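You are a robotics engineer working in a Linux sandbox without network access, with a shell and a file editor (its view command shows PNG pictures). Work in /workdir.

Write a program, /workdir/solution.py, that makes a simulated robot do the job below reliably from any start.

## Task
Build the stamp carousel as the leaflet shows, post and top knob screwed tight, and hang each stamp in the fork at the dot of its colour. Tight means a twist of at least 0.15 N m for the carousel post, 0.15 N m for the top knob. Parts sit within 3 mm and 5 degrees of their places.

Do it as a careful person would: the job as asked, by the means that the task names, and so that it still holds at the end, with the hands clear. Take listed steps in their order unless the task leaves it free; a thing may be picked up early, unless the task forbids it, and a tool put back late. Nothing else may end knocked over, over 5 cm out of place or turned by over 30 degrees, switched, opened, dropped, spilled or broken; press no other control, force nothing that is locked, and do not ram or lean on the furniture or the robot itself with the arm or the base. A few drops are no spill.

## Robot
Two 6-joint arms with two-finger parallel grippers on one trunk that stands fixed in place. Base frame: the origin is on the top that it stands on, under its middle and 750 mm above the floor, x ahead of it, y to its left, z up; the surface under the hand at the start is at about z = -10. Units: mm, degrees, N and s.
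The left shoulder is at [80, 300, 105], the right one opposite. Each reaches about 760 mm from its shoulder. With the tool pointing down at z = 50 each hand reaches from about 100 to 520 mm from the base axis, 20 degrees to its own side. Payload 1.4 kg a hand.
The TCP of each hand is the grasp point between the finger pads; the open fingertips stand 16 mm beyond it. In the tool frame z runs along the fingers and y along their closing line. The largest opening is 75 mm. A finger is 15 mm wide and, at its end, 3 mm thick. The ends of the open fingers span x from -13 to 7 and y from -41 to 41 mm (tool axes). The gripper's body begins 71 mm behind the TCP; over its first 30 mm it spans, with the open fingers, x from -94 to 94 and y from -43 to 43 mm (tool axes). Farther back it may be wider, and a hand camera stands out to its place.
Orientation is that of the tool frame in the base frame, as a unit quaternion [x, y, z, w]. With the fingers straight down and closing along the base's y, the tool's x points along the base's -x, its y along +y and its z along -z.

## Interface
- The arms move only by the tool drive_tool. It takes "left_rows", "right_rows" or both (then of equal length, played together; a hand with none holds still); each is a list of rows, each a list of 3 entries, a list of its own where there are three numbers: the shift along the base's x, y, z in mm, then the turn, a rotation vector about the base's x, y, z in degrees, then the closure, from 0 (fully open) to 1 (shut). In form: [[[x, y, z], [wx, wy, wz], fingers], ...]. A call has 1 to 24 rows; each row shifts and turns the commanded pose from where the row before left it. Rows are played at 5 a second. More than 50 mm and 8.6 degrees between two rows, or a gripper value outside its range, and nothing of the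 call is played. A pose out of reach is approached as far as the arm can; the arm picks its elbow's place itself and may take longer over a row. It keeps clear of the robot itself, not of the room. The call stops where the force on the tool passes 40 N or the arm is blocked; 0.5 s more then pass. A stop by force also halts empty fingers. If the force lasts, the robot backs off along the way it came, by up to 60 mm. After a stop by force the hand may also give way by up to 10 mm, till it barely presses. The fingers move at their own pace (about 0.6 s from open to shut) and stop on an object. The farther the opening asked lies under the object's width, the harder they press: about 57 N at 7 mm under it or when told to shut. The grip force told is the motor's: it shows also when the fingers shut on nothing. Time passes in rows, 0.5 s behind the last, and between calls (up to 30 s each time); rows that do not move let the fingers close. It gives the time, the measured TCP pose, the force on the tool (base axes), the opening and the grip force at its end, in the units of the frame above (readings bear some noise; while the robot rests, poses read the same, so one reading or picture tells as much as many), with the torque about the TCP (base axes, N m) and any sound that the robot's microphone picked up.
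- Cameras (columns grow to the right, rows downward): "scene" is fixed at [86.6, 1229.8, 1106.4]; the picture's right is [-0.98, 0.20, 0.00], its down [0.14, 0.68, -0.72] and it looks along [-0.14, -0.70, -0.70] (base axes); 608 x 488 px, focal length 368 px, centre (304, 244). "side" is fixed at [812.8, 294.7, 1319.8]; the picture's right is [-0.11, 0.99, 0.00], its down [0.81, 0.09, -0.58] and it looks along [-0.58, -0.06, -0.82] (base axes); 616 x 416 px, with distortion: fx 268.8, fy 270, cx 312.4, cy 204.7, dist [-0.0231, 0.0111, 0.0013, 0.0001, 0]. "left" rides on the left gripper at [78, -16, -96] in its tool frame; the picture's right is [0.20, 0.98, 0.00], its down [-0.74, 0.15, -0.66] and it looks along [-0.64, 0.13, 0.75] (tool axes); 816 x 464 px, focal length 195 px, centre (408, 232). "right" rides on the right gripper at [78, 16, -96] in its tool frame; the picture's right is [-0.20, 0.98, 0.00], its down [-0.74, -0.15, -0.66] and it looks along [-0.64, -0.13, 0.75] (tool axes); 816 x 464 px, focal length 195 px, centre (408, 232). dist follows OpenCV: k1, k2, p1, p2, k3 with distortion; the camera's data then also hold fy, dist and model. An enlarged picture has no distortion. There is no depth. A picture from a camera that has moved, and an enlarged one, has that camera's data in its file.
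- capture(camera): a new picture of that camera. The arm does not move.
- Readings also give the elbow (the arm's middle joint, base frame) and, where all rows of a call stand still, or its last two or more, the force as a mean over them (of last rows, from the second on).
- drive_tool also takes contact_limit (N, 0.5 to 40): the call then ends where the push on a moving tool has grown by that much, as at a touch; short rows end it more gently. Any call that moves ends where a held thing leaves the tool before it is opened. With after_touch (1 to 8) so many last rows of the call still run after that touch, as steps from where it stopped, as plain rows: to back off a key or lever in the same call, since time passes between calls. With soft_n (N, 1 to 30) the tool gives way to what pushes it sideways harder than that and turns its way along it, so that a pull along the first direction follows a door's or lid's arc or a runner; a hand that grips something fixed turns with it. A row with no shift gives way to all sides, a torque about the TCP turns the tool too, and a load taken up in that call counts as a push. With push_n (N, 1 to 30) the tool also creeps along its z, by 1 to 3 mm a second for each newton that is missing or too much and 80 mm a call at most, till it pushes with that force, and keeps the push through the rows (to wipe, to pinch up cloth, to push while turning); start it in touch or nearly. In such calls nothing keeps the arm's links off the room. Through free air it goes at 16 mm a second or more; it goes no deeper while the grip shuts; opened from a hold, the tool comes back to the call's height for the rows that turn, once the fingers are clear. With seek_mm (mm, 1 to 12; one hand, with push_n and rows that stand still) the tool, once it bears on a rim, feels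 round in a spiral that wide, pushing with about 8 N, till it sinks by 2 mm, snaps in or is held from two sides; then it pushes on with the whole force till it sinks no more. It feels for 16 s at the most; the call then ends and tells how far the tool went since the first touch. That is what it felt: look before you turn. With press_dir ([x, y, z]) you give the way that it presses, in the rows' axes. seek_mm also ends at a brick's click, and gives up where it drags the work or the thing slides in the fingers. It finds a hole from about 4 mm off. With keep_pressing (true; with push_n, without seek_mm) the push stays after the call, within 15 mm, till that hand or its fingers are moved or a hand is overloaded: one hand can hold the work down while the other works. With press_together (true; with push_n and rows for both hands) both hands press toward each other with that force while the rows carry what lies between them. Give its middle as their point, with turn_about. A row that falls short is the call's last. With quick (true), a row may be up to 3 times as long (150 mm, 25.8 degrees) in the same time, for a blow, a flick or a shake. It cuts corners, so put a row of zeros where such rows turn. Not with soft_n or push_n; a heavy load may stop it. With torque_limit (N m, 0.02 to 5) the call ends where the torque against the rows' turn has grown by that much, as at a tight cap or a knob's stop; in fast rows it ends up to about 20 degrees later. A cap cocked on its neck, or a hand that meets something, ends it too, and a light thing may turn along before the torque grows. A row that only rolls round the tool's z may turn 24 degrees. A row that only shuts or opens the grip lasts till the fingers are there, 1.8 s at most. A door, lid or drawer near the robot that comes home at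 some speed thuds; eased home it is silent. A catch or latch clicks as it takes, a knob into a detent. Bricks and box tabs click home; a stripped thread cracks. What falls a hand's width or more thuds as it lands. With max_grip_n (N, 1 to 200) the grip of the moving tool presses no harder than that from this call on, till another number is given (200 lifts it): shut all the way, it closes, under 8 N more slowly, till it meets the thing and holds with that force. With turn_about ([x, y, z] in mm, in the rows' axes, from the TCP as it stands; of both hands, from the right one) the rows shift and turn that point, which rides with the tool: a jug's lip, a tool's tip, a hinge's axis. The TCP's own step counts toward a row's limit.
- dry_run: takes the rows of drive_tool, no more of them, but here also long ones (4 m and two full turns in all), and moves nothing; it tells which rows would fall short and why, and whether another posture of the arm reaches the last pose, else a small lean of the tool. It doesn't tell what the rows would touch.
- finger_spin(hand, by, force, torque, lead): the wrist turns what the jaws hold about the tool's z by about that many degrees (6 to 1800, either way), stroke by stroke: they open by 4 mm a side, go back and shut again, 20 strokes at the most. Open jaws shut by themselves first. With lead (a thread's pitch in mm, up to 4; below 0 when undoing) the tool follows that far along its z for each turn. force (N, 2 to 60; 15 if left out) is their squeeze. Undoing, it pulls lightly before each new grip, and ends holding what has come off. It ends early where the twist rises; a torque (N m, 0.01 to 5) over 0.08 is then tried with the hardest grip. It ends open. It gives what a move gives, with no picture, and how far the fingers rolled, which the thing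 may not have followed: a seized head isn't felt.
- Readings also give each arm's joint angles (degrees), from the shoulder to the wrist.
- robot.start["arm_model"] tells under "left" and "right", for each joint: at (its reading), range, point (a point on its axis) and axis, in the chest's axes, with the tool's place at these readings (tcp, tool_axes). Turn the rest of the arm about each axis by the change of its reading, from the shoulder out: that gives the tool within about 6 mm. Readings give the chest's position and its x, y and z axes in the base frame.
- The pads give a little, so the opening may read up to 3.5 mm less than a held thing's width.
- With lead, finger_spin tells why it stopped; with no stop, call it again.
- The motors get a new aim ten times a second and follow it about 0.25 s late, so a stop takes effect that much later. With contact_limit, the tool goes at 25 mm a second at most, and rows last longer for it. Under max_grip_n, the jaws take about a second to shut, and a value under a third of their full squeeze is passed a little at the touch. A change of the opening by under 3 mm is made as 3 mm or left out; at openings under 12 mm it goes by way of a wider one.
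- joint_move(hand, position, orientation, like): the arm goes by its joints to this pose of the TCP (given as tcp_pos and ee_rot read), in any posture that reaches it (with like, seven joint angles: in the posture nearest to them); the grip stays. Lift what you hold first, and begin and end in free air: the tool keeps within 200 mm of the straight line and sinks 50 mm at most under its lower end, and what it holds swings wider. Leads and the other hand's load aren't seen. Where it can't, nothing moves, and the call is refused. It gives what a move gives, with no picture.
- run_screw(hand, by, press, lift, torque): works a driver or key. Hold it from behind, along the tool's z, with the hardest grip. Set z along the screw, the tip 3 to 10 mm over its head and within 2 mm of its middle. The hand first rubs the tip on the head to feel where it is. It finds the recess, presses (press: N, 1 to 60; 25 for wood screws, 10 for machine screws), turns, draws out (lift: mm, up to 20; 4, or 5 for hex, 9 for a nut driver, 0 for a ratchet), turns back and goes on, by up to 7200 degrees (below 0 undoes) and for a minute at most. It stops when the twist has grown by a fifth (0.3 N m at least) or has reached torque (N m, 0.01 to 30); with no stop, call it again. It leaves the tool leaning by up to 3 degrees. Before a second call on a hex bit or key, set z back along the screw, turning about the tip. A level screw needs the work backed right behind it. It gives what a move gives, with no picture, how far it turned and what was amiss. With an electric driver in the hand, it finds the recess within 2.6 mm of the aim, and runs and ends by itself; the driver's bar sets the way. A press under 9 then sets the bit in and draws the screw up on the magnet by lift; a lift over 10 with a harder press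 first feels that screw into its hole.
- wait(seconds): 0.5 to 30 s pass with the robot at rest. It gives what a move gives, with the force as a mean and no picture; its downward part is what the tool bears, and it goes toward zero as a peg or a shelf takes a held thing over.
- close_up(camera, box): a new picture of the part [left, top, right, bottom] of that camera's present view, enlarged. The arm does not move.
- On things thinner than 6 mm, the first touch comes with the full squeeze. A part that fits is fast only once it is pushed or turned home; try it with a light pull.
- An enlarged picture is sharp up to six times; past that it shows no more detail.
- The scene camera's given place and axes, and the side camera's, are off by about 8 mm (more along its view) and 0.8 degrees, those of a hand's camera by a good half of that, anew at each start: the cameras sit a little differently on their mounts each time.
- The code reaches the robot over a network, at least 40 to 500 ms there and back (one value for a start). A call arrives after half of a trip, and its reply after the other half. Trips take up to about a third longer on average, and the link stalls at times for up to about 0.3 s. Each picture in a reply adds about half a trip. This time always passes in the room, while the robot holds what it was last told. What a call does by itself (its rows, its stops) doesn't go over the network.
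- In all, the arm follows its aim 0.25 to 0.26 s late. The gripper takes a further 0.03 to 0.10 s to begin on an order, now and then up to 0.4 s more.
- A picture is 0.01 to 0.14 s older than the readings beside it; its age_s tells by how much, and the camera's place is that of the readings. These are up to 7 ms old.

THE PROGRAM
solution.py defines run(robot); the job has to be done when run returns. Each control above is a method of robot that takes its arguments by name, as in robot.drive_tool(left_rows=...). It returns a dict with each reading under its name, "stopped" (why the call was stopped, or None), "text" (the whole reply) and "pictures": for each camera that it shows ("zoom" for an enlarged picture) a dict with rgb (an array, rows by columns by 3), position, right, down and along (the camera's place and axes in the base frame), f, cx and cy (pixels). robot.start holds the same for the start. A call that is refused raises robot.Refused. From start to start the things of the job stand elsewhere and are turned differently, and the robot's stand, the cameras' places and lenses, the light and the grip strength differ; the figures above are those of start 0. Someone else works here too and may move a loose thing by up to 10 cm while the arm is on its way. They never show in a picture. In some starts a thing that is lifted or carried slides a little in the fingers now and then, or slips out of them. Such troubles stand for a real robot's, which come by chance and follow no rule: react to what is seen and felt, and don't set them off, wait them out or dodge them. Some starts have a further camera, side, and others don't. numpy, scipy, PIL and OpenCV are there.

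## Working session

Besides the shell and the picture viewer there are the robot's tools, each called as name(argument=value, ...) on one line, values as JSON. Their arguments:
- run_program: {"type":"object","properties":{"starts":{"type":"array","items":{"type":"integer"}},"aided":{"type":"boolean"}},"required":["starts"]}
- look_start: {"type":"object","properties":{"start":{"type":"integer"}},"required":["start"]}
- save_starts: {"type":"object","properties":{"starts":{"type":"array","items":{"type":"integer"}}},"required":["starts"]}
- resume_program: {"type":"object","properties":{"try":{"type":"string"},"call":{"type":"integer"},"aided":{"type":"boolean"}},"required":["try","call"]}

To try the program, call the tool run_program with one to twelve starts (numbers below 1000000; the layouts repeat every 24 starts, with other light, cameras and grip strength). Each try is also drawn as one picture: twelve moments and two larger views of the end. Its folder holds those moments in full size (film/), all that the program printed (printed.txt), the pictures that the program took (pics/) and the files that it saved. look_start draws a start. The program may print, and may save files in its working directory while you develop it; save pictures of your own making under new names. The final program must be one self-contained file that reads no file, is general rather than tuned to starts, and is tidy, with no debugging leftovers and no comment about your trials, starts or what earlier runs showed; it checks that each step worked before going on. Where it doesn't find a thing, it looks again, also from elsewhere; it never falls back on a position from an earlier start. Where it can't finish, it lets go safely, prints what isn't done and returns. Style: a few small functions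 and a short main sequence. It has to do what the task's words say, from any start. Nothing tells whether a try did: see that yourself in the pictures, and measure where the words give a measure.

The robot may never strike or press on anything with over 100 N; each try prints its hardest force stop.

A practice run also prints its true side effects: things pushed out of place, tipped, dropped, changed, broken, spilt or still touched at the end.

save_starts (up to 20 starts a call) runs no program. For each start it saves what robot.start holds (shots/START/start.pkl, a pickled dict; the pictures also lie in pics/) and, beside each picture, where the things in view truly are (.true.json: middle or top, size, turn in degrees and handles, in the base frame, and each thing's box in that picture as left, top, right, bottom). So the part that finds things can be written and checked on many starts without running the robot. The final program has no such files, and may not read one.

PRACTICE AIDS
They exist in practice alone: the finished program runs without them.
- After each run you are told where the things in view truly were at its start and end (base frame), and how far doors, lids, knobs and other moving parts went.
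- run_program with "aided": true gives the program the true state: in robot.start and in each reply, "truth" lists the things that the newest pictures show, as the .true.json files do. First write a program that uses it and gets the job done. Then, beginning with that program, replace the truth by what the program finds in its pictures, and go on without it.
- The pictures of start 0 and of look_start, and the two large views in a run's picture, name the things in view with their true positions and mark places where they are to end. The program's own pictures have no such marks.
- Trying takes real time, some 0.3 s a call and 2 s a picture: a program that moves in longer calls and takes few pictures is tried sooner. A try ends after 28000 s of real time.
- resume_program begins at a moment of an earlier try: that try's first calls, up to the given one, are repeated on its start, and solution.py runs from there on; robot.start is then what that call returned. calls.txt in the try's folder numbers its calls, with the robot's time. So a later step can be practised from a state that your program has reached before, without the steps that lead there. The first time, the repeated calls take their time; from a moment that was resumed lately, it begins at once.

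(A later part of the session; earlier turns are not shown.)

```bash
cd /workdir && cat src/25_parts.py src/30_view.py src/35_calib.py
```

```text
# ---------------------------------------------------------------- shapes

# The dots, anticlockwise round the wheel, as they look where its grey is 130.
COLOURS = {"red": (150, 45, 45), "blue": (40, 60, 140), "green": (35, 100, 55), "yellow": (190, 145, 30),
           "purple": (95, 50, 120), "white": (200, 195, 175), "orange": (190, 85, 35), "black": (45, 45, 45)}
BOARD = 8


class Body:
    """A solid with a pose T. Subclasses give its bounds, edges and distance."""
    T, leeway = None, 1

    def hides(self, points, eye):
        start = apply(inv(self.T), points)
        ray = unit(apply(inv(self.T), eye) - start) + 1e-9
        walls = (self.bounds[:, None] - start) / ray
        near, far = walls.min(0).max(1).clip(0), walls.max(0).min(1)
        crossing = far > near
        depths = np.linspace(near[crossing], far[crossing], 40)
        crossing[crossing] = self.holds(start[crossing] + depths[..., None] * ray[crossing]).any(0)
        return crossing

    def holds(self, points):
        return self.distance(points) < -.15


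class Box(Body):
    def __init__(self, low, high, T=None):
        self.bounds, self.T = np.array([low, high], float), T

    def distance(self, points):
        beyond = np.maximum(self.bounds[0] - points, points - self.bounds[1])
        return norm(beyond.clip(0)) + beyond.max(-1).clip(max=0)

    def edges(self, eye, step):
        corners = grid(*self.bounds.T)
        return [segments(corners[[i, i | bit]], step) for i in range(8) for bit in (1, 2, 4) if not i & bit]


class Board(Box):
    """A flat top, which the fingertips may come nearer to than to other things."""
    leeway = 4

    def __init__(self, width, length, T=None):
        super().__init__((-width / 2, -length / 2, -400), (width / 2, length / 2, 0), T)

    def edges(self, eye, step):
        return [segments(grid(*self.bounds.T)[[1, 3, 7, 5, 1]], step)]


class Leaflet(Box):
    def __init__(self, T):
        super().__init__((-210, 0, 0), (210, 120, 297), T)

    def edges(self, eye, step):
        return [segments(grid(*self.bounds.T)[[0, 1, 5, 4, 0]], step)]


class Balls(Body):
    def __init__(self, centres, radii):
        self.centres, self.radii, self.T = centres, radii, np.eye(4)
        self.bounds = np.array([centres.min(0) - radii.max(), centres.max(0) + radii.max()])

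    def distance(self, points):
        return np.min([norm(points - centre) - r for centre, r in zip(self.centres, self.radii)], 0)


class Part(Body):
    """A turned part: a profile of (radius, height), a bore, and where it is pinched."""

    def __init__(self, name, profile, bore=0, pinch=0, newtons=.2):
        self.name, self.profile, self.bore, self.pinch = name, np.array(profile, float), bore, pinch
        self.radius, self.height = self.profile.max(0)
        self.width = 2 * np.interp(pinch, *self.profile.T[::-1])
        self.bounds = np.array([[-self.radius, -self.radius, 0], [self.radius, self.radius, self.height]])
        self.bands = [(a, b) for a, b in zip(self.profile, self.profile[1:]) if b[1] - a[1] > 3]
        self.newtons, self.in_hand, self.mounted = newtons, None, False

    @property
    def middle(self):
        return apply(self.T, self.height / 2 * EZ)

    def outline(self):
        return np.unique(joined(Part.edges(self, 99 * EX, 20) + self.edges(99 * EX, 20))[0], axis=0)

    def distance(self, points):
        out, up = norm(points[..., :2]), points[..., 2]
        beyond = [(out - max(a[0], b[0]), np.maximum(a[1] - up, up - b[1])) for a, b in self.bands]
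        return np.min([np.hypot(r.clip(0), z.clip(0)) + np.maximum(r, z).clip(max=0) for r, z in beyond], 0)

    def holds(self, points):
        out, up = norm(points[..., :2]), points[..., 2]
        wall = np.minimum(*(np.interp(up + d, *self.profile.T[::-1], 0, 0) for d in (-.15, .15)))
        return (out < wall - .15) & (out >= 1.04 * self.bore)

    def edges(self, eye, step):
        rims = [p for p in self.profile if p[0]] + [(self.bore, z) for z in (0, self.height) if self.bore]
        found = [circle(z * EZ, r, step) for r, z in rims]
        for (r0, z0), (r1, z1) in self.bands:
            facing = (r0 + (r1 - r0) * (eye[2] - z0) / (z1 - z0)) / (norm(eye[:2]) + 1e-9)
            if r1 and abs(facing) < 1:
                for side in heading(bearing(eye) + np.degrees(np.arccos(facing)) * np.array([-1, 1])):
                    found.append(segments([r0 * side + z0 * EZ, r1 * side + z1 * EZ], step))
        return found


class Stamp(Part):
    CHIN, block = 43, Box((-20, -11, 3), (20, 11, 19))

    def __init__(self, colour):
        super().__init__(colour + " stamp", [(7, 19), (4.5, 22), (4.5, 43), (11.5, 43), (11.5, 55), (0, 60)], pinch=51.5)
        self.colour, self.radius = colour, 23
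        self.bounds[:, 0] = -20, 20

    def distance(self, points):
        return np.minimum(super().distance(points), self.block.distance(points))

    def holds(self, points):
        return super().holds(points) | self.block.holds(points)

    def edges(self, eye, step):
        return super().edges(eye, step) + self.block.edges(eye, step)


class Wheel(Part):
    """Fork k points along 45 k degrees; COLOURS lists the dots in that order."""
    PLATE, DOT_RING, SLOT_END, SLOT_HALF = 4, 43, 62.8, 5.28

    def __init__(self):
        super().__init__("wheel", [(88.7, 0), (88.7, 4), (13.95, 4), (13.95, 18.85)], bore=4.2, pinch=13, newtons=1.3)

    def holds(self, points):
        across = heading((bearing(points) + 22.5) % 45 - 22.5) * norm(points[..., :2])[..., None]
        return super().holds(points) & ((across[..., 0] < self.SLOT_END) | (abs(across[..., 1]) > self.SLOT_HALF))

    def edges(self, eye, step):
        top = self.PLATE * EZ
        found = [circle(self.height * EZ, r, step) for r in (self.bore, self.width / 2)]
        for out, side in zip(heading(45 * np.arange(8)), self.SLOT_HALF * heading(45 * np.arange(8) + 90)):
            found.append(circle(top + self.DOT_RING * out, 7.9, step))
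            slot = [80 * out + side, self.SLOT_END * out + side, self.SLOT_END * out - side, 80 * out - side]
            found.append(segments(top + np.array(slot), step))
        return found


def make_parts():
    parts = [Part("foot", [(60, .3), (60, 12), (3, 16), (3, 26.9), (2.1, 27.8)]),
             Part("post", [(13.1, 0), (13.1, 14), (8, 17), (8, 52), (4, 52), (4, 91.9), (2.9, 91.9),
                           (2.9, 100.5), (2, 101.3)], pinch=38, newtons=1.3),
             Part("collar", [(12, 0), (12, 11)], bore=4.3, pinch=7.5),
             Wheel(),
             Part("spacer", [(11, 0), (11, 9.4)], bore=4.3, pinch=7),
             Part("knob", [(9, 0), (9, 11), (15, 11), (15, 21), (0, 25)], pinch=16),
             *map(Stamp, COLOURS)]
    return {part.name: part for part in parts}


# ---------------------------------------------------------------- pictures

# Cuts through a finger, in the tool's frame: z, back x, front x, thickness.
FINGER = np.array([(16, -5.7, 5.7, 2.8), (-10.8, -30, 5.8, 7.6), (-22, -42, 6, 12.1), (-64, -94, 7, 31)])


def hand_blocks(gap):
    """Convex point sets that cover the hand as its own camera sees it."""
    blocks = [grid((-100, 7), (-50, 50), (-67, -120))]
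    for side in (-1, 1):
        cuts = [grid((back - m, front + m), side * (gap / 2 + np.array([-m, thick + m])), [z + m])
                for (z, back, front, thick), m in zip(FINGER, (.6, .8, 1.2, 2.5))]
        blocks += [np.vstack(pair) for pair in zip(cuts, cuts[1:])]
    return blocks


def sample(image, uv):
    """The image's values at pixel positions; zero outside it."""
    flat = np.clip(uv, -9, 3e4).reshape(-1, 2).astype(np.float32)
    out = cv2.remap(image, np.resize(flat, (len(flat) // 512 + 1, 512, 2)), None, cv2.INTER_LINEAR)
    return out.reshape((-1,) + image.shape[2:])[:len(flat)].reshape(uv.shape[:-1] + image.shape[2:])


class View:
    """A new picture from a hand's camera, enlarged to a span in mm round a point if one is given."""

    def __init__(self, arm, point=None, span=None):
        if point is None:
            picture = arm.robot.capture(camera=arm.name)["pictures"][arm.name]
        else:
            picture = arm.robot.close_up(camera=arm.name, box=self.box(arm, point, span))["pictures"]["zoom"]
        self.f, self.centre = picture["f"], np.array([picture["cx"], picture["cy"]]) - .5
        self.arm, self.state, self.gap = arm, (arm.motors, arm.play), arm.gap
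        self.image = cv2.GaussianBlur(picture["rgb"].astype(np.float32), (0, 0), 1.0)
        self.locate()

    @staticmethod
    def box(arm, point, span):
        whole = arm.robot.start["pictures"][arm.name]
        size, v = np.array(whole["rgb"].shape[1::-1]), apply(inv(arm.tool @ arm.camera), point)
        depth = max(v[2], 1)
        half = size / 2 * np.clip(whole["f"] * span * norm(v) / depth ** 2 / size[1], 1 / 6, 1)
        middle = np.clip(whole["f"] * v[:2] / depth + (whole["cx"], whole["cy"]), half, size - half)
        return np.r_[middle - half, middle + half].round().astype(int).tolist()

    def locate(self):
        """Places the camera by the arm's present calibration, and masks the hand."""
        self.tool = self.arm.tool_at(*self.state)
        self.T = self.tool @ self.arm.camera
        self.eye = self.T[:3, 3]
        self.free = np.pad(np.full(np.array(self.image.shape[:2]) - 6, 2, np.uint8), 3)
        for block in hand_blocks(self.gap):
            outline = self.project(apply(self.tool, block)).clip(-3e4, 3e4).astype(np.int32)
            cv2.fillConvexPoly(self.free, cv2.convexHull(outline), 1)

    def project(self, points):
        v = (points - self.eye) @ self.T[:3, :3]
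        return self.centre + self.f * v[..., :2] / np.maximum(v[..., 2:], .01)

    def scale(self, point):
        """Pixels to the millimetre at a point."""
        return self.f / max((point - self.eye) @ self.T[:3, 2], 30)

    def open_at(self, points, uv):
        """Whether the hand leaves points in sight at the given pixels."""
        points, eye = apply(inv(self.tool), points), apply(inv(self.tool), self.eye)
        exits = points + (eye - points) * (5 - points[..., :1]) / (eye[0] - points[..., :1] + 1e-9)
        between = (np.maximum(abs(points), abs(exits))[..., 1] < self.gap / 2 + 1) & (exits[..., 2] > -60)
        return sample(self.free, uv) > ((points[..., 0] < 8) & ~between)

    def shows(self, points, bodies=()):
        shown = self.open_at(points, self.project(points))
        for body in bodies:
            shown[shown] = ~body.hides(points[shown], self.eye)
        return shown

    def edges(self, body, others=()):
        """The points of a body's edges that should be in sight, with their directions."""
        step = max(6 / self.scale(body.T[:3, 3]), norm(body.bounds[1] - body.bounds[0]) / 120)
        points, along = joined(body.edges(apply(inv(body.T), self.eye), step))
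        points, along = apply(body.T, points), along @ body.T[:3, :3].T
        shown = self.shows(points, {body, *others})
        return points[shown], along[shown]

    def trace(self, points, along):
        """Where edge points fall in the picture, and their normals there."""
        uv = self.project(points)
        return uv, unit(self.project(points + .1 * along) - uv)[:, ::-1] * [1, -1]

    def contrast(self, body, shifts, blur, others=()):
        """For each shift of a body, how well its edges stand out within blur (mm)."""
        points, along = (column[::len(column) // 120 + 1] for column in self.edges(body, others))
        across = self.trace(points, along)[1] * max(1.5, blur * self.scale(body.T[:3, 3]))
        uv = self.project(points + shifts[:, None])
        a, b = sample(self.image, uv + across), sample(self.image, uv - across)
        free = self.open_at(points, uv + across) & self.open_at(points, uv - across)
        step = (a - b) / ((a + b).mean(-1, keepdims=True) / 2 + 25) * free[..., None]
        step /= np.hypot(norm(step), .25)[..., None]
        return np.sqrt((step[:, 1:] * step[:, :-1]).sum(-1).clip(0)).sum(1) / (len(points) + 8)

    def match(self, points, along, origin, reach):
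        """Seeks each point's edge within reach (pixels) along its normal.

        Gives the offsets, how clear each edge is, and how the offsets answer to a twist about origin."""
        uv, normal = self.trace(points, along)
        k = np.arange(-reach - 1, reach + 1.01, .5)
        line, aside = uv[:, None] + k[:, None] * normal[:, None], normal[:, None, ::-1] * [1, -1]
        colour = sum(sample(self.image, line + a * aside) for a in (-2, 0, 2)) / 3
        slope = norm(colour[:, 2:] - colour[:, :-2]) / (colour.mean((1, 2))[:, None] + 25)
        a, b, c = slope[:, :-2], slope[:, 1:-1], slope[:, 2:]
        merit = b * (b >= a) * (b >= c) * np.exp(-(k[2:-2] / reach) ** 2) * self.open_at(points[:, None], line[:, 2:-2])
        best = np.arange(len(uv)), merit.argmax(1)
        a, b, c = a[best], b[best], c[best]
        offset = k[2:-2][best[1]] + .5 * np.clip(.5 * (a - c) / (a - 2 * b + c - 1e-9), -1, 1)
        pull = 10 * np.stack([((self.project(points + .1 * axis) - uv) * normal).sum(1) for axis in AXES], 1)
        return (offset, np.clip(b / .03, 0, 1) ** 2 * (merit[best] > 0),
                np.c_[pull, np.radians(np.cross(points - origin, pull))])


def robust_step(matches, sofar, prior):
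    """The twist that best meets the matched edges, and their information on it."""
    offset, clear, slope, noise = (np.concatenate(column) for column in zip(*matches))
    step = np.zeros(6)
    for widen in (3, 2, 1.5, 1, 1):
        trust = clear / noise ** 2 / (1 + ((offset - slope @ step) / (widen * noise)) ** 2) / 6
        information = slope.T * trust @ slope
        step = np.linalg.solve(information + prior, slope.T @ (trust * offset) - prior @ sofar)
    met = (abs(offset - slope @ step) < 1.5 * noise) * clear
    return step, information, met.sum() / (len(met) + 8)


def fit(bodies, views, spread, others=(), reach=3., frame=np.eye(4)):
    """Moves the bodies, as one, onto their edges in the views; spread is the doubt along the frame's axes.

    Gives the share of the edges that were met, and the information on the first body's pose."""
    start, axes = bodies[0].T, np.kron(np.eye(2), frame[:3, :3]) / spread
    within = [inv(start) @ body.T for body in bodies]
    for mm in np.r_[np.geomspace(reach, .5, 5), .5]:
        T, matches = bodies[0].T, []
        for view in views:
            pixels = np.clip(mm * view.scale(T[:3, 3]), 2, 30)
            points, along = joined([view.edges(body, [*bodies, *others]) for body in bodies])
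            matches.append((*view.match(points, along, T[:3, 3], pixels), np.full(len(points), pixels / 4)))
        step, information, share = robust_step(matches, twist_between(start, T), axes @ axes.T)
        for body, place in zip(bodies, within):
            body.T = nudged(T, step) @ place
    return share, information


def search(body, views, poses, radius, step, others=(), heights=(0,)):
    """Puts the body at the one of the poses, shifted within radius, whose edges stand out best."""
    span = step * np.arange(-(radius // step), radius // step + 1)
    shifts, scores = grid(span, span, heights), []
    for body.T in poses:
        scores.append(np.mean([view.contrast(body, shifts, .6 * step, others) for view in views], 0))
    which, shift = np.unravel_index(np.argmax(scores), np.shape(scores))
    body.T = pose(shifts[shift]) @ poses[which]
    return np.max(scores)


# ---------------------------------------------------------------- calibration

class Fingers(Box):
    """The outline of the open fingers, which ties the camera to the tool."""

    def __init__(self, view):
        super().__init__((-25, -50, -22), (6, 50, 16), view.tool)
        self.outline = np.array([(-24.3, .3, -5), (-5.7, 0, 16), (5.7, 0, 16), (5.7, 2.8, 16),
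                                 (5.75, 7.6, -10.8), (5.9, 12.1, -22)]) + view.gap / 2 * EY

    def holds(self, points):
        return np.zeros(points.shape[:-1], bool)

    def edges(self, eye, step):
        return [segments(self.outline * (1, side, 1), step) for side in (-1, 1)]


class Sighting:
    """A fitted pose as the camera saw it, with weights for how sure each direction is."""

    def __init__(self, view, body, information, floor):
        self.body, self.state, self.seen = body, view.state, inv(view.T) @ body.T
        into_camera = np.kron(np.eye(2), view.T[:3, :3].T)
        doubt = into_camera @ inv(information + 1e-6 * np.eye(6)) @ into_camera.T
        self.weights = inv(np.linalg.cholesky(doubt + np.diag(np.repeat(floor, 3) ** 2)))

    def misfit(self, expected):
        return self.weights @ twist_between(self.seen, expected)


def calibrate(arm, fingers, sightings, loose):
    """Finds the arm's errors, and the places of the loose landmarks, that explain the sightings."""
    states = [np.array(column) for column in zip(*(s.state for s in sightings))]
    starts = [body.T for body in loose]

    def misfits(x):
        arm.calibration = USUAL + SPREAD * x[:30].reshape(5, 6)
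        for body, start, (dx, dy, turn) in zip(loose, starts, x[30:].reshape(-1, 3)):
            body.T = nudged(start, np.array([dx, dy, 0, 0, 0, turn * isinstance(body, Wheel)]))
        from_cameras = inv(arm.tool_at(*states) @ arm.camera) if sightings else []
        misses = [s.misfit(T @ s.body.T) for s, T in zip(sightings, from_cameras)]
        return np.concatenate([x[:30], x[30:] / 50, fingers.misfit(inv(arm.camera)),
                               *(miss / (1 + miss @ miss / 15) ** .35 for miss in misses)])

    guess = np.r_[((arm.calibration - USUAL) / (SPREAD + 1e-9)).ravel(), np.zeros(3 * len(loose))]
    misfits(least_squares(misfits, guess + 1e-3, ftol=1e-3, max_nfev=25, x_scale=1e3).x)


def sight_fingers(arm):
    view = View(arm, apply(arm.tool, (0, 0, 2)), 62)
    view.free[3:-3, 3:-3] = 2
    fingers = Fingers(view)
    search(fingers, [view], [view.tool], 10, 1.2, heights=np.arange(-12, 13, 2))
    share, information = fit([fingers], [view], (5, 5, 5, .5, .5, .5), reach=1.5)
    return Sighting(view, fingers, information * (share > .4), (.1, .05))


def warmth(rgb):
    return (rgb[..., 0] - rgb[..., 2]) / (rgb[..., 0] + rgb[..., 2] + 30)


def spot_wheel(wheel, view, places):
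    """Puts the wheel at the place where its ring of dots shows best. Gives a score up to 1."""
    places = places[view.shows(places) | view.shows(places + 30 * EX) | view.shows(places + 30 * EY)]
    if not len(places):
        return 0
    rings = [view.project(places[:, None] + wheel.PLATE * EZ + r * heading(9 * np.arange(40))) for r in (43, 56)]
    ratio = np.log((sample(view.image, rings[0]) + 12) / (sample(view.image, rings[1]) + 12))
    scores = sum(np.roll((1 - norm(ratio - np.log((np.float32(rgb) + 12) / 142))).clip(0), -5 * k, 1)
                 for k, rgb in enumerate(COLOURS.values())) / 8
    place, turn = np.unravel_index(scores.argmax(), scores.shape)
    wheel.T = turned(EZ, 9 * turn, places[place])
    return scores.max()


def spot_foot(foot, view, places):
    """Puts the foot at the place where a grey disc shows best on the wood. Gives a score up to 1."""
    places = places[norm(places[:, :2]) > 130]
    rings = [view.project(places[:, None] + 7 * EZ + r * heading(15 * np.arange(24))) for r in (25, 52, 72)]
    core, inner, outer = (warmth(sample(view.image, ring)) for ring in rings)
    steps = np.clip((outer - np.maximum(core, inner)) / .18, -1, 1)
    scores = (steps * (sample(view.free, rings[1]) > 1) * (sample(view.free, rings[2]) > 1)).mean(1)
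    foot.T = pose(places[scores > scores.max() - .04].mean(0))
    return scores.max()


def sight_landmark(arm, whole, body, spot):
    """Finds the wheel or the foot in a whole view and measures it in an enlarged one."""
    known, level = body.T, 8 if spot is spot_wheel else 0
    if known is None:
        places = grid(np.arange(120, 760, 5), np.arange(-330, 560, 5), [level])
    else:
        places = known[:3, 3] + grid(np.arange(-50, 51, 4), np.arange(-50, 51, 4), [0])
    sighting = None
    if spot(body, whole, places) > .4 and whole.shows(circle(body.T[:3, 3], 55, 15)[0]).mean() > .7:
        view = View(arm, body.T[:3, 3], 2 * body.radius + 40)
        search(body, [view], [body.T], 18, 3, heights=np.arange(-20, 21, 5))
        share, information = fit([body], [view], (30, 30, 30, 6, 6, 6 if level else .01), reach=4)
        if share > .45:
            sighting = Sighting(view, body, information, (.5, .15))
            if known is None:
                known = turned(EZ, bearing(body.T[:3, 0]), (*body.T[:2, 3], level))
    body.T = known
    return sighting
```

```bash
cd /workdir && cat src/40_plan.py src/50_survey.py
```

```text
# ---------------------------------------------------------------- planning

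TILTS = np.array([-90, -70, -55, -40, -25, -12, 0, 8, 16, 24, 32, 40, 48, 55, 62, 70, 80, 90, 105, 120])
TURNS = np.arange(0, 360, 15)
LINK_BALLS = [(1, (0, 0, 150), 40), (1, (0, 0, 205), 40), (2, (0, 0, 0), 52), (2, (60, 0, 55), 42),
              (2, (120, 0, 60), 38), (2, (180, 0, 60), 38), (3, (0, 0, 0), 45), (3, (60, 0, 35), 45),
              (4, (0, 0, 0), 42), (5, (45, 0, 0), 40), (6, (45, 0, -118), 20)]


class Cell:
    """The robot's arms and what is known of the things round them."""

    def __init__(self, robot):
        self.arms = [Arm(robot, "left"), Arm(robot, "right")]
        self.parts = make_parts()
        self.desk, self.boards, self.walls = Board(4000, 4000, np.eye(4)), [], []
        mast = Part("mast", [(58, 0), (58, 60), (48, 60), (48, 130), (32, 130), (32, 900)])
        mast.T = np.eye(4)
        self.fixtures = [mast] + [Box(low, high, pose((60, y, 0))) for y in (-300, 300) for low, high in
                                  (((-40, -104, 0), (40, 104, 24)), ((-42, -45, 0), (50, 45, 140)))]

    def bodies(self, *without):
        placed = [part for part in self.parts.values() if part.T is not None and part not in without]
        return placed + self.fixtures + self.walls + self.boards + [self.desk]

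    def stack(self):
        return [part for part in self.parts.values() if part.mounted]

    def loose(self):
        return [part for part in self.parts.values() if not part.mounted and part.T is not None]

    def other(self, arm):
        return self.arms[arm is self.arms[0]]


def hand_balls(arm, gap):
    balls = [(*arm.camera[:3, 3] + (10, 0, -11), 23)]
    balls += [(x, y, -84, 18) for x in (-78, -44, -10) for y in (-36, 0, 36)]
    for z in (14.5, 9, 2, -7, -18, -33, -52):
        back, front, thick = (np.interp(-z, -FINGER[:, 0], column) for column in FINGER.T[1:])
        balls += [(x, side * (gap + thick) / 2, z, thick / 2) for side in (-1, 1)
                  for x in np.linspace(back + .7 * thick, front - thick / 2, 4)]
    return np.array(balls)


def arm_balls(arm, q, gap=None, load=None):
    """Centres and radii of balls that fill the arm, for each row of angles; finer if given a gap."""
    frames = [arm.mount @ T for T in links(q)]
    centres = np.stack([frames[link][..., :3, :] @ (*at, 1) for link, at, _ in LINK_BALLS], -2)
    radii = np.array([r for _, _, r in LINK_BALLS], float)
    balls = np.array([(-44, 0, -70, 80), (-10, 0, -15, 55)]) if gap is None else hand_balls(arm, gap)
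    if load:
        balls = np.vstack([balls, np.insert(apply(load.in_hand, load.outline()[::2]), 3, 1, 1)])
    carried = np.insert(balls[:, :3], 3, 1, 1) @ frames[6][..., :3, :].swapaxes(-1, -2)
    return np.concatenate([centres, carried], -2), np.r_[radii, balls[:, 3]]


def berthed(arm, margin):
    centres, radii = arm_balls(arm, arm.berth)
    return Balls(centres, np.maximum(radii, 45) + margin)


def clearance(cell, arm, q, gap, bodies, travelling=False):
    """The least distance, up to 25 mm, from the arm to the bodies and the other arm, for each row of angles."""
    centres, radii = arm_balls(arm, q, gap, travelling and arm.load)
    room, radii = np.full(centres.shape[:-1], 25.), np.broadcast_to(radii, centres.shape[:-1])
    for body in bodies + [berthed(cell.other(arm), 20)]:
        local = apply(inv(body.T), centres)
        near = norm(local - local.clip(*body.bounds)) < radii + 25
        if near.any():
            distance = (body.distance(local[near]) - radii[near]) * (1 if travelling else body.leeway)
            room[near] = np.minimum(room[near], distance)
    return room.min(-1)


def travel(cell, arm, goal):
    """Takes the arm to the goal angles by the shortest detour that keeps clear."""
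    start, best, other = arm.q, None, cell.other(arm)
    if abs(other.q - other.berth).max() > 8 and goal is not arm.berth:
        travel(cell, other, other.berth)
    gap, bodies = max(arm.gap, arm.opening), cell.bodies(arm.load)
    ends = np.minimum(clearance(cell, arm, np.array([start, goal]), gap, bodies, True) - 2, 14)
    needed = np.interp(np.arange(48), [0, 9, 38, 47], [ends[0], 14, 14, ends[1]])
    lifts = grid((0, 10, 22, 45), (0, 15, 35)) @ [(0, 0, -1, 1, 0, 0), (0, -1, 1, 0, 0, 0)]
    for first, second in sorted(((a, b) for a in lifts for b in lifts), key=lambda ab: np.abs(ab).sum()):
        up, over = np.clip([start + first, goal + second], LOWEST, HIGHEST + arm.calibration[0].clip(max=0))
        path = np.vstack([np.linspace(start, up, 9)[1:], np.linspace(up, over, 33)[1:], np.linspace(over, goal, 9)[1:]])
        way = np.r_[0, np.cumsum(norm(np.diff(path, axis=0)) + 1e-6)]
        path = resampled(path, 47, way)
        lack = (needed - clearance(cell, arm, path, gap, bodies, True)).max()
        if best is None or lack < best[0]:
            best = lack, path
        if lack <= 0:
            break
    if best[0] > 10:
        raise Trouble("no free way for the arm")
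    arm.follow(best[1], .8 if arm.load else 1.)


def grasp(part, tilt, turn):
    """The tool's pose in a part's frame, tilted about the closing line and turned about the part's axis."""
    cos, sin = np.cos(np.radians(tilt)), abs(np.sin(np.radians(tilt)))
    overlap = 6 - 2 * sin ** 2
    height = part.pinch - 6 + overlap * cos + 5.7 * sin
    return turned(EZ, turn) @ lifted(turned(EY, 180 - tilt), height) @ lifted(np.eye(4), overlap - 16)


def backed(hold, part):
    """A grasp drawn back till the fingers are clear of the part."""
    beyond = (part.height - part.pinch) * hold[..., 2, 2] ** 2 + 14 * hold[..., 2, 0] ** 2
    return hold @ lifted(np.eye(4), -22 - beyond)


def grasp_costs(cell, part, way):
    """How awkward each arm, tilt and turn of the grasp is for a part that rests at way[0] and moves along way."""
    grasps, ghost = grasp(part, TILTS[:, None], TURNS), copy.copy(part)
    tools = np.array([T @ grasps for T in way] + [way[0] @ backed(grasps, part)])
    costs, ghost.T = [], way[0]
    for arm in cell.arms:
        q = arm.solve(tools)
        spare, room = arm.slack(q).min(0), np.zeros(grasps.shape[:2])
        usable = (spare > 0) & (np.ptp(q[..., 5], axis=0) < 90) & (tools[0, ..., 2, 2] < -.3) & arm.ready
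        if usable.any():
            room[usable] = np.minimum(
                clearance(cell, arm, q[[0, -1]][:, usable], part.width + 12, cell.bodies(part) + [ghost]).min(0),
                clearance(cell, arm, q[:-1, usable], part.width, cell.bodies(part)).min(0))
        strain = (TILTS[:, None] / 25) ** 2 + (q[0, ..., 4] / 40) ** 2 + (q[0, ..., 5] / 120) ** 2
        costs.append(np.where(room > 1.5, strain + 25 / room.clip(1) + 12 / (spare.clip(0) + 1.5), np.inf))
    return np.array(costs)


def clockwise_room(usable):
    """For each grasp, the degrees that it can turn on clockwise."""
    ahead = np.cumprod([np.roll(usable, k, -1) for k in range(len(TURNS))], 0)
    return (ahead.sum(0) - 1) * TURNS[1]


def pairings(taking, leaving):
    """The costs of carrying a part, by the spin about its axis that it is left with, arm, tilt and turn."""
    return np.array([taking + np.roll(leaving, -spin, -1) for spin in range(len(TURNS))])


def cheapest(cell, costs):
    """The spin, arm, tilt and turn of the cheapest pairing."""
    if np.isinf(costs.min()):
        raise Trouble("no grasp within reach")
    spin, arm, tilt, turn = np.unravel_index(costs.argmin(), costs.shape)
    return turned(EZ, TURNS[spin]), cell.arms[arm], TILTS[tilt], TURNS[turn]


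def lifting(T):
    return [T, lifted(T, 28)]


def free_spots(cell, part, radius):
    """Level places in the open, well apart from each other; the handiest for a part first."""
    places, foot = grid(np.arange(90, 600, 15), np.arange(-520, 560, 15), [0]), cell.parts["foot"].T[:3, 3]
    outside, *rims = (board.distance(apply(inv(board.T), places - 150 * EZ)) for board in [cell.desk] + cell.boards)
    places[:, 2] = BOARD * (np.min(rims, 0) < 0)
    room = np.min([body.distance(apply(inv(body.T), places + z * EZ)) for z in (5, 45)
                   for body in cell.bodies(part) if not isinstance(body, Board)], 0)
    costs = norm(places - foot) + norm(places - part.middle) / 2 - 3 * room.clip(max=radius + 60)
    costs[np.min([room - 16, *np.abs(rims) - 6, -outside - 70], 0) < radius] = np.inf
    costs[norm(places - foot) < 170] += 300
    while np.isfinite(costs.min()):
        place = places[costs.argmin()]
        costs[norm(places - place) < 55] = np.inf
        yield pose(place)


def laid(part, spot, swing):
    """A part's pose when put on a spot as it lies, but swung round the vertical."""
    T = nudged(part.T, np.r_[0, 0, 0, 0, 0, swing])
    lowest = apply(T, part.outline())[:, 2].min()
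    return spot @ pose(-np.r_[apply(T, part.height / 2 * EZ)[:2], lowest]) @ T


# ---------------------------------------------------------------- survey

# Joint angles for looking round with the left hand drawn in; the right arm mirrors them.
LOOKOUTS = np.array([(0, 5, -5, 85, -20, 20), (5, 0, 10, 75, -30, -100), (-20, -10, 20, 75, -25, -110),
                     (-35, 0, 0, 85, -25, -45), (-50, -10, 5, 80, 20, -25), (-60, -5, 5, 85, 5, -15),
                     (-60, 10, 5, 85, 30, 70), (-25, 0, 10, 75, 25, 85), (-10, -10, 15, 80, -10, 15)], float)
MIRROR = np.array([-1, 1, 1, 1, -1, -1])
PARKED = np.array([0., -20, 15, 65, 0, 0])


def look_round(cell, arm):
    """Takes whole views from the lookouts and calibrates the arm on the wheel and the foot."""
    landmarks = {cell.parts["wheel"]: spot_wheel, cell.parts["foot"]: spot_foot}
    loose = [body for body in landmarks if body.T is None]
    views, sightings, fingers = [], [], None
    for q in LOOKOUTS * (1 if arm.name == "left" else MIRROR):
        travel(cell, arm, q + arm.calibration[0])
        fingers = fingers or sight_fingers(arm)
        views.append(View(arm))
        sightings += filter(None, [sight_landmark(arm, views[-1], *entry) for entry in landmarks.items()])
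        calibrate(arm, fingers, sightings, [body for body in loose if body.T is not None])
    arm.ready, arm.berth = True, PARKED
    for view in views:
        view.locate()
    return views


def colours_at(views, places):
    """The colour that each view shows at each place, masked where it shows none."""
    pixels = [view.project(places) for view in views]
    hidden = np.array([sample(view.free, uv) < 2 for view, uv in zip(views, pixels)])
    return np.ma.array([sample(view.image, uv) for view, uv in zip(views, pixels)], mask=np.stack(3 * [hidden], -1))


def find_desk(cell, views):
    """Finds the outline of the wooden top. The two edges with most light behind them lie along walls."""
    places = grid(np.arange(-500, 1300, 12), np.arange(-1200, 1200, 12), [0]).reshape(150, 200, 3)
    colours = np.ma.median(colours_at(views, places), 0).filled(0)
    patches = ndimage.label(ndimage.binary_opening(warmth(colours) > .17, iterations=2))[0]
    wood = patches == np.bincount(patches[patches > 0]).argmax()
    middle, size, turn = cv2.minAreaRect(places[wood][:, :2].astype(np.float32))
    cell.desk = Board(*size, turned(EZ, turn, (*middle, 0)))
    edges = [cell.desk.T @ turned(EZ, 90 * side) @ pose(size[side % 2] / 2 * EX) for side in range(4)]
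    behind = grid((25, 40), np.linspace(-.4, .4, 30) * min(size), [0])
    edges.sort(key=lambda edge: np.percentile(np.r_[0, colours_at(views, apply(edge, behind)).compressed()], 20))
    cell.walls = [Box((0, -2000, 0), (500, 2000, 2000), edge) for edge in edges[2:]]


def find_furnishings(cell, views):
    """Finds the boards and the leaflet, which are laid out along the desk, starting from the wheel."""
    layout = cell.parts["wheel"].T @ turned(EZ, 90)
    cell.boards = [Board(230, 270, pose((20, -25, 0))), Board(150, 250, pose((475, -40, 0)))]
    leaflet = Leaflet(turned(EX, -26.7, (260, 150, -BOARD)))
    for body, radius in zip(cell.boards + [leaflet], (50, 100, 130)):
        body.T = layout @ body.T
        best = sorted(views, key=lambda view: -len(view.edges(body)[0]))[:4]
        search(body, best, nudged(body.T, grid(*5 * [[0]], np.arange(-15, 16, 3))), radius, 9)
        fit([body], best, (20, 20, 1, .5, .5, 5), reach=8)
    cell.fixtures.append(leaflet)
```

```bash
cd /workdir && cat src/60_skills.py src/70_build.py src/80_main.py dev/rec.py dev/aid.py dev/f3.py; cat dev/dr.py lg.sh
```

```text
# ---------------------------------------------------------------- handling

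def close_view(arm, part):
    return View(arm, part.middle, max(2 * part.radius, .8 * part.height) + 30)


def refit(cell, arm, part):
    """Looks closely at a resting part and corrects its pose."""
    view, others, before = close_view(arm, part), cell.bodies(part), part.T
    search(part, [view], [before], 8, 1.5, others)
    if fit([part], [view], (5, 5, 2, 3, 3, 8), others, 2)[0] < .35:
        part.T = before
        raise Trouble(f"the {part.name} is not where it was")
    if lean(part.T) < 4:
        part.T = aligned(part.T)
        fit([part], [view], (3, 3, 1, .3, .3, 4), others, 1)


def refit_stack(cell, arm):
    """Corrects the pose of what is built so far, and the turn of its wheel."""
    stack, wheel, held = cell.stack(), cell.parts["wheel"], [arm.load] if arm.load else []
    view = View(arm, wheel.middle, 200) if wheel.mounted else View(arm, stack[:2][-1].middle, 140)
    if fit(stack, [view], (4, 4, 2, .25, .25, 3 if wheel.mounted else .01), held, 4)[0] < .3:
        raise Trouble("the carousel is not where it was")


def measure_load(arm):
    """Looks at how the held part sits in the fingers."""
    part, view = arm.load, close_view(arm, arm.load)
    fit([part], [view], (2, .3, 2, .7, 4, 4), reach=3, frame=view.tool)
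    part.in_hand = inv(view.tool) @ part.T


def reach_for(cell, arm, part, hold):
    """Brings the open fingers round a part."""
    arm.opening = part.width + 16
    travel(cell, arm, arm.solve(part.T @ backed(hold, part)))
    if part.mounted:
        refit_stack(cell, arm)
    else:
        refit(cell, arm, part)
    arm.settle(part.T @ backed(hold, part), 2)
    arm.line(part.T @ hold @ pose(-2 * EZ))
    arm.settle(part.T @ hold, .8)


def pick(cell, arm, part, hold):
    reach_for(cell, arm, part, hold)
    arm.grip(0, 40)
    if not -4 < arm.gap - part.width < 2:
        raise Trouble(f"missed the {part.name}")
    arm.load, part.in_hand, part.mounted = part, inv(hold), False
    arm.line(lifting(arm.tool)[-1])
    measure_load(arm)


def hover(arm, T, tolerance=.5):
    """Brings the held part to a nearby pose."""
    goal = T @ inv(arm.load.in_hand)
    if norm(twist_between(arm.tool, goal)) > 4:
        arm.line(goal)
    arm.settle(goal, tolerance)


def lower(arm, T):
    """Lowers the held part to a pose in short steps, feeling round wherever it catches."""
    goal, snags, share = T @ inv(arm.load.in_hand), 0, np.linspace(0, 1, 36)
    while (left := arm.tool[2, 3] - goal[2, 3]) > 3:
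        aim = lifted(goal, max(left - 6, -1))
        arm.line(aim)
        if arm.tool[2, 3] - aim[2, 3] > 3.5:
            snags += 1
            if snags > 4:
                raise Trouble(f"the {arm.load.name} does not go down")
            arm.through(pose((1 + .7 * snags) * np.sin(3 * share)[:, None] * heading(1080 * share)) @ aim, .12)
    arm.line(lifted(goal, -1.5))


def release(arm, part):
    arm.load = None
    arm.grip(part.width + 12)
    arm.line(part.T @ backed(inv(part.T) @ arm.tool, part))


def put_down(cell, arm, T):
    part = arm.load
    travel(cell, arm, arm.solve(lifting(T)[-1] @ inv(part.in_hand)))
    measure_load(arm)
    hover(arm, lifted(T, 5), 2)
    lower(arm, lifted(T, -1))
    part.T = T
    release(arm, part)
    refit(cell, arm, part)


def standing_options(cell, part, taking, leaving):
    for rank, spot in zip(range(12), free_spots(cell, part, part.radius)):
        there = grasp_costs(cell, part, lifting(spot))
        onward = pairings(there, there if leaving is None else leaving).min((1, 2, 3), keepdims=True).clip(max=99)
        onward = onward[-np.arange(len(TURNS))] if isinstance(part, Stamp) and leaving is not None else onward.min()
        yield pairings(taking, there) + onward + rank / 2, spot


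def lying_options(cell, part, taking):
    for rank, spot in zip(range(4), free_spots(cell, part, part.height / 2)):
        upright = grasp_costs(cell, part, lifting(spot))
        for T in (laid(part, spot, swing) for swing in range(0, 360, 45)):
            there = grasp_costs(cell, part, lifting(T))
            yield (taking + there)[None] + min(pairings(there, upright).min(), 99) + rank / 2, T


def set_aside(cell, part, leaving=None):
    """Stands a part on a free spot, fit for the grasps of leaving; or at least lays it there more handily."""
    taking = grasp_costs(cell, part, lifting(part.T))
    options = [(taking[None] + np.inf, None), *standing_options(cell, part, taking, leaving)]
    if lean(part.T) > 60:
        options += lying_options(cell, part, taking)
    costs, T = min(options, key=lambda option: option[0].min())
    spin, arm, tilt, turn = cheapest(cell, costs)
    pick(cell, arm, part, grasp(part, tilt, turn))
    put_down(cell, arm, T @ spin)


def clear_round(cell, point, radius, *staying):
    for part in cell.loose():
        if part not in staying and norm((part.middle - point)[:2]) < radius + part.radius:
            set_aside(cell, part)


def fetch(cell, part, way):
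    """Carries a part to the far end of its way, changing grasp or arm if it must. Gives the arm and the spin."""
    for relays in range(4):
        leaving = grasp_costs(cell, part, way)
        if np.isinf(leaving.min()):
            break
        costs = pairings(grasp_costs(cell, part, lifting(part.T)), leaving)
        if isinstance(part, Stamp):
            costs[1:] = np.inf
        if costs.min() < 24 + 20 * relays:
            spin, arm, tilt, turn = cheapest(cell, costs)
            pick(cell, arm, part, grasp(part, tilt, turn))
            travel(cell, arm, arm.solve(way[-1] @ spin @ inv(part.in_hand)))
            return arm, spin
        set_aside(cell, part, leaving)
    raise Trouble(f"no way to bring the {part.name} to its place")


# ---------------------------------------------------------------- assembly

SEATS = {"post": 16, "collar": 68, "wheel": 79, "spacer": 98, "knob": 108}
THREADS = {"post": 4, "knob": 4}
TIGHT = .23
FORK, FORK_APPROACH = 68.5, 112


def stack_on(cell, part):
    """Lowers a part over the stud or the post."""
    foot, seat = cell.parts["foot"], SEATS[part.name] + THREADS.get(part.name, 0)
    tip = max(apply(below.T, below.height * EZ)[2] for below in cell.stack()) - foot.T[2, 3]
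    if isinstance(part, Wheel):
        clear_round(cell, foot.middle, part.radius + 10, part)
    arm, spin = fetch(cell, part, foot.T @ lifted(np.eye(4), [seat, tip + 22]))
    for height in (tip + 18, tip + 6):
        measure_load(arm)
        hover(arm, foot.T @ lifted(spin, height), 1)
        if not isinstance(part, Wheel):
            refit_stack(cell, arm)
    hover(arm, foot.T @ lifted(spin, tip + 3))
    lower(arm, foot.T @ lifted(spin, seat))
    part.T, part.mounted = foot.T @ lifted(spin, seat), True
    release(arm, part)
    refit_stack(cell, arm)


def screw(cell, part):
    """Spins a part down with a light grip, which slips at the seat, then tightens it with a firm one."""
    costs = grasp_costs(cell, part, [lifted(part.T, -THREADS[part.name]), part.T])
    room = clockwise_room(costs < 14).clip(max=195)
    costs = np.where(room >= 60, costs / 4 - room / 15, np.inf)
    sweep, (_, arm, tilt, turn) = room.flat[costs.argmin()], cheapest(cell, costs[None])
    hold, rubbing = grasp(part, tilt, turn), []
    reach_for(cell, arm, part, hold)

    def arc(start, end):
        angles = np.linspace(start, end, 25)[1:]
        return part.T @ lifted(turned(EZ, -angles), -angles / 150) @ hold

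    for spun in range(sweep, 360 * (THREADS[part.name] + 4), sweep):
        end = sweep - 20 * (spun > 360 * (THREADS[part.name] - .5))
        arm.grip(0, max(8, 200 / part.width))
        arm.through(arc(0, end), 1)
        if end < sweep:
            rubbing.append(arm.twist)
            arm.grip(0)
            for end in range(end + 4, sweep + 1, 4):
                arm.through(arc(end - 4, end))
                twist = arm.twist - np.clip(np.median(rubbing), .08, .2)
                if twist > TIGHT:
                    part.T = cell.parts["foot"].T @ pose(SEATS[part.name] * EZ)
                    return release(arm, part)
                if twist < .08:
                    break
        arm.grip(part.width + 14)
        if spun < 360 * THREADS[part.name]:
            part.T = lifted(part.T, -sweep / 360)
        arm.through(arc(end, 0), 2, quick=True)
        arm.settle(part.T @ hold, 1.5)
    raise Trouble(f"the {part.name} does not tighten")


def fork(cell, stamp, out=FORK, above=0):
    """A stamp's pose at the fork of its colour, label outward."""
    facing = cell.parts["wheel"].T @ turned(EZ, 45 * list(COLOURS).index(stamp.colour))
    return facing @ turned(EZ, 90, (out, 0, Wheel.PLATE - Stamp.CHIN + above))


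def hang(cell, stamp):
    clear_round(cell, fork(cell, stamp, FORK_APPROACH)[:3, 3], stamp.radius + 8, stamp)
    arm, _ = fetch(cell, stamp, [fork(cell, stamp, out, 8) for out in (FORK, FORK_APPROACH)])
    for out, tolerance in ((100, 1), (96, .6), (FORK + 2, 1)):
        measure_load(arm)
        refit_stack(cell, arm)
        hover(arm, fork(cell, stamp, out, 8), tolerance)
    refit_stack(cell, arm)
    hover(arm, fork(cell, stamp, above=3), .7)
    lower(arm, fork(cell, stamp))
    stamp.T, stamp.mounted = fork(cell, stamp), True
    release(arm, stamp)
    refit_stack(cell, arm)


# ---------------------------------------------------------------- the job

HANGING_ORDER = ["yellow", "green", "blue", "red", "black", "orange", "white", "purple"]


def steps():
    for name in SEATS:
        yield stack_on, name
        if name in THREADS:
            yield screw, name
    for colour in HANGING_ORDER:
        yield hang, colour + " stamp"


# ================================================================ practice harness
import pickle as _pk, time as _time, traceback as _tb, os as _os
np.set_printoptions(precision=2, suppress=True, linewidth=250)
cv2.setNumThreads(1)
def log(*a):
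    with open('log.txt', 'a') as f: print(f'[{_R.n} {_R.clock:.0f}s cpu{_time.process_time():.0f}]', *a, file=f)
class Rec:
    def __init__(s, robot):
        s.robot, s.start, s.Refused, s.n, s.clock, s.truth = robot, robot.start, robot.Refused, 0, robot.start['clock'], {}
        s.keep('start', {}, s.start)
    def keep(s, name, kw, r):
        s.clock = r.get('clock', s.clock); s.last = r
        for t in r.get('truth') or []:
            if 'centre' in t and t['centre'][2] > -50: s.truth[t['name']] = t
        slim = dict(r); slim['pictures'] = {k: {a: b for a, b in p.items() if a != 'rgb'} for k, p in (r.get('pictures') or {}).items()}
        with open('rec.pkl', 'ab') as f: _pk.dump((s.n, name, kw, slim), f)
        extra = [l for l in r['text'].split('\n') if l and not l.startswith(('left_', 'right_', 'chest', 'head pan', 'clock', 'left joints allow', 'right joints allow'))]
        if extra and name not in ('capture', 'close_up', 'start'): log('TEXT', name, ' | '.join(extra)[:400])
    def __getattr__(s, name):
        def call(**kw):
            s.n += 1
            r = getattr(s.robot, name)(**kw); s.keep(name, kw, r); return r
        return call
def harness(main):
    def run(robot):
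        global _R
        _R = Rec(robot)
        try: main(_R)
        except Exception: log(_tb.format_exc()); print(_tb.format_exc()[-300:])
        log('END')
    return run
def draw(v, bodies=(), others=()):
    im = (255 * (v.image[:, :, ::-1] / 255) ** .75).astype(np.uint8).copy()
    im[cv2.morphologyEx(v.free, cv2.MORPH_GRADIENT, np.ones((2, 2), np.uint8)) > 0] = (255, 0, 255)
    for b in bodies:
        for u in v.project(v.edges(b, [*bodies, *others])[0]): cv2.circle(im, tuple((u * 16).astype(int)), 14, (0, 255, 0), -1, cv2.LINE_AA, 4)
    return im

NAMES = {'foot': 'carousel foot', 'post': 'carousel post', 'collar': 'brass collar', 'wheel': 'stamp wheel', 'spacer': 'nylon spacer', 'knob': 'top knob'}
def true_of(name):
    return _R.truth.get(NAMES.get(name)) or next((t for n, t in _R.truth.items() if n.endswith('stamp') and name.endswith('stamp') and n.split()[0] == name.split()[0]), None)
def tr(*names):
    return ' '.join(f"{n}:{t['centre']} y{t['yaw']} t{t['tilt']}" for n in names if (t := true_of(n)))
def true_pose(cell, n):
    t = true_of(n); return cell.G @ turned(EZ, t['yaw'] - 90 * (n == 'wheel'), (*t['centre'][:2], t['foot_top_z'][0]))
def gauge(cell):
    P = cell.parts; f, w = true_of('foot'), true_of('wheel')
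    a = wrap(bearing(P['wheel'].T[:3, 3] - P['foot'].T[:3, 3]) - bearing(np.subtract(w['centre'], f['centre'])))
    cell.G = turned(EZ, a, P['foot'].T[:3, 3]) @ pose(-np.array([*f['centre'][:2], f['foot_top_z'][0]]))
def aided_survey(cell):
    views = look_round(cell, cell.arms[0]); P = cell.parts; gauge(cell); _R.cell = cell
    find_desk(cell, views); find_furnishings(cell, views)
    if P['foot'].T[1, 3] < 60: views += look_round(cell, cell.arms[1])
    for n, p in P.items():
        if p.T is None and (t := true_of(n)) and t['tilt'] < 5: p.T = true_pose(cell, n)
    P['foot'].mounted = True
    log('calib', [a.calibration for a in cell.arms], 'gauge', twist_between(np.eye(4), cell.G))


_k = [0]
def spy(name, after):
    f = globals()[name]
    def g(*a, **k):
        before = a[0][0].T if name == 'fit' else None
        r = f(*a, **k); after(r, before, *a, **k); return r
    globals()[name] = g
def _err(b):
    t = 'cell' in vars(_R) and hasattr(b, 'name') and true_of(b.name)
    return f"err {(b.middle - apply(_R.cell.G, t['centre'])).round()} y{wrap(bearing(b.T[:3, 0]) - bearing(true_pose(_R.cell, b.name)[:3, 0])) * (type(b) != Part):.0f} t{t['tilt']}" if t else ''
def _fitlog(r, before, bodies, views, spread, others=(), *a, **k):
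    _k[0] += 1; n = getattr(bodies[-1], 'name', 'box'); _os.makedirs('fits', exist_ok=True)
    log(f'fit#{_k[0]}', n, f'{r[0]:.2f}', 'at', bodies[0].T[:3, 3].round(1), f'lean {lean(bodies[0].T):.1f}', 'moved', twist_between(before, bodies[0].T).round(1), _err(bodies[-1]))
    for i, v in enumerate(views[-2:]): cv2.imwrite(f'fits/{_k[0]:03d}{"ab"[i]}_{n.split()[0]}_{r[0]:.2f}.jpg', draw(v, bodies, others))
    with open('fits.pkl', 'ab') as f: _pk.dump((_k[0], [(getattr(b, 'name', 'box'), b.T) for b in bodies], [(v.n, v.T, v.tool, v.gap) for v in views], r[0], [(b.name, b.T) for b in others if hasattr(b, 'name')]), f)
spy('fit', _fitlog)
_vi = View.__init__
def _vinit(s, *a, **k): _vi(s, *a, **k); s.n = _R.n
View.__init__ = _vinit
_se = Arm.settle
def _settle(s, goal, *a, **k):
    n = _R.n; m = twist_between(s.tool, goal); r = _se(s, goal, *a, **k); log('settle', m, '->', twist_between(s.tool, goal), 'calls', _R.n - n); return r
Arm.settle = _settle
spy('cheapest', lambda r, _, c, costs: log('grasp', r[1].name, r[2], r[3], f'cost {costs.min():.0f}'))
def traced(name):
    f = globals()[name]
    def g(*a, **k):
        part = next((x for x in a if isinstance(x, Part)), None) or a[0].load; r = f(*a, **k); log('did', name, tr(part.name)); return r
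    globals()[name] = g
for _n in ('pick', 'set_aside', 'stack_on', 'screw', 'hang'): traced(_n)
_dr = Arm.drive
def _drive(s, aims, *a, **k):
    m0, a0 = s.motors, s.aim; r = _dr(s, aims, *a, **k)
    with open('drives.pkl', 'ab') as f: _pk.dump(dict(n=_R.n, arm=s.name, m0=m0, a0=a0, m=s.motors, a=s.aim, k=len(aims), load=s.load and s.load.name, by=[x.name for x in _tb.extract_stack()[-5:-1]], tool=s.tool, gap=s.gap, F=_R.last[s.name + '_wrist_force'], T=_R.last[s.name + '_wrist_torque']), f)
    return r
Arm.drive = _drive

@harness
def run(robot):
    cell = Cell(robot); aided_survey(cell)
    for step, name in steps():
        part = cell.parts[name]
        for k in range(2):
            try:
                step(cell, part); break
            except Trouble as e:
                log('TROUBLE', e, [x.name for x in _tb.extract_tb(e.__traceback__) if len(x.name) > 2]); print(name, e)
                if any(a.load for a in cell.arms) or k: return
                if part.mounted: break
                for a in cell.arms:
                    if a.ready: View(a)
                for p in cell.loose(): p.T = true_pose(cell, p.name)
from off import *
run=sys.argv[1];D=loadall(f'/workdir/runs/{run}/drives.pkl');a,b=map(int,sys.argv[2:4])
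class A:load=None
P=make_parts()
for d in D:
    if a<=d['n']<=b:
        A.load=P.get(d['load']);bias=Arm.lead(A,d['m'],0);band=Arm.lead(A,d['m'],1)-bias
        print(d['n'],'/'.join(x[:4] for x in d['by'] if x not in('follow','g','_settle'))[-14:],d['tool'][:3,3].round(1),'dm',(d['m']-d['m0']).round(1),'rel',((d['a']-d['m']-bias)/band).round(1),'F',np.round(d['F']),d['T'][2],d['gap'])
#!/bin/bash
sed -n '/calib/,$p' /workdir/runs/$1/log.txt | tr -s ' ' | grep -v '^ \[' | sed 's/\.0\b//g; s/ cpu[0-9]*//; s/\[ /[/g; s/, /,/g' | cut -c1-${2:-260}
```

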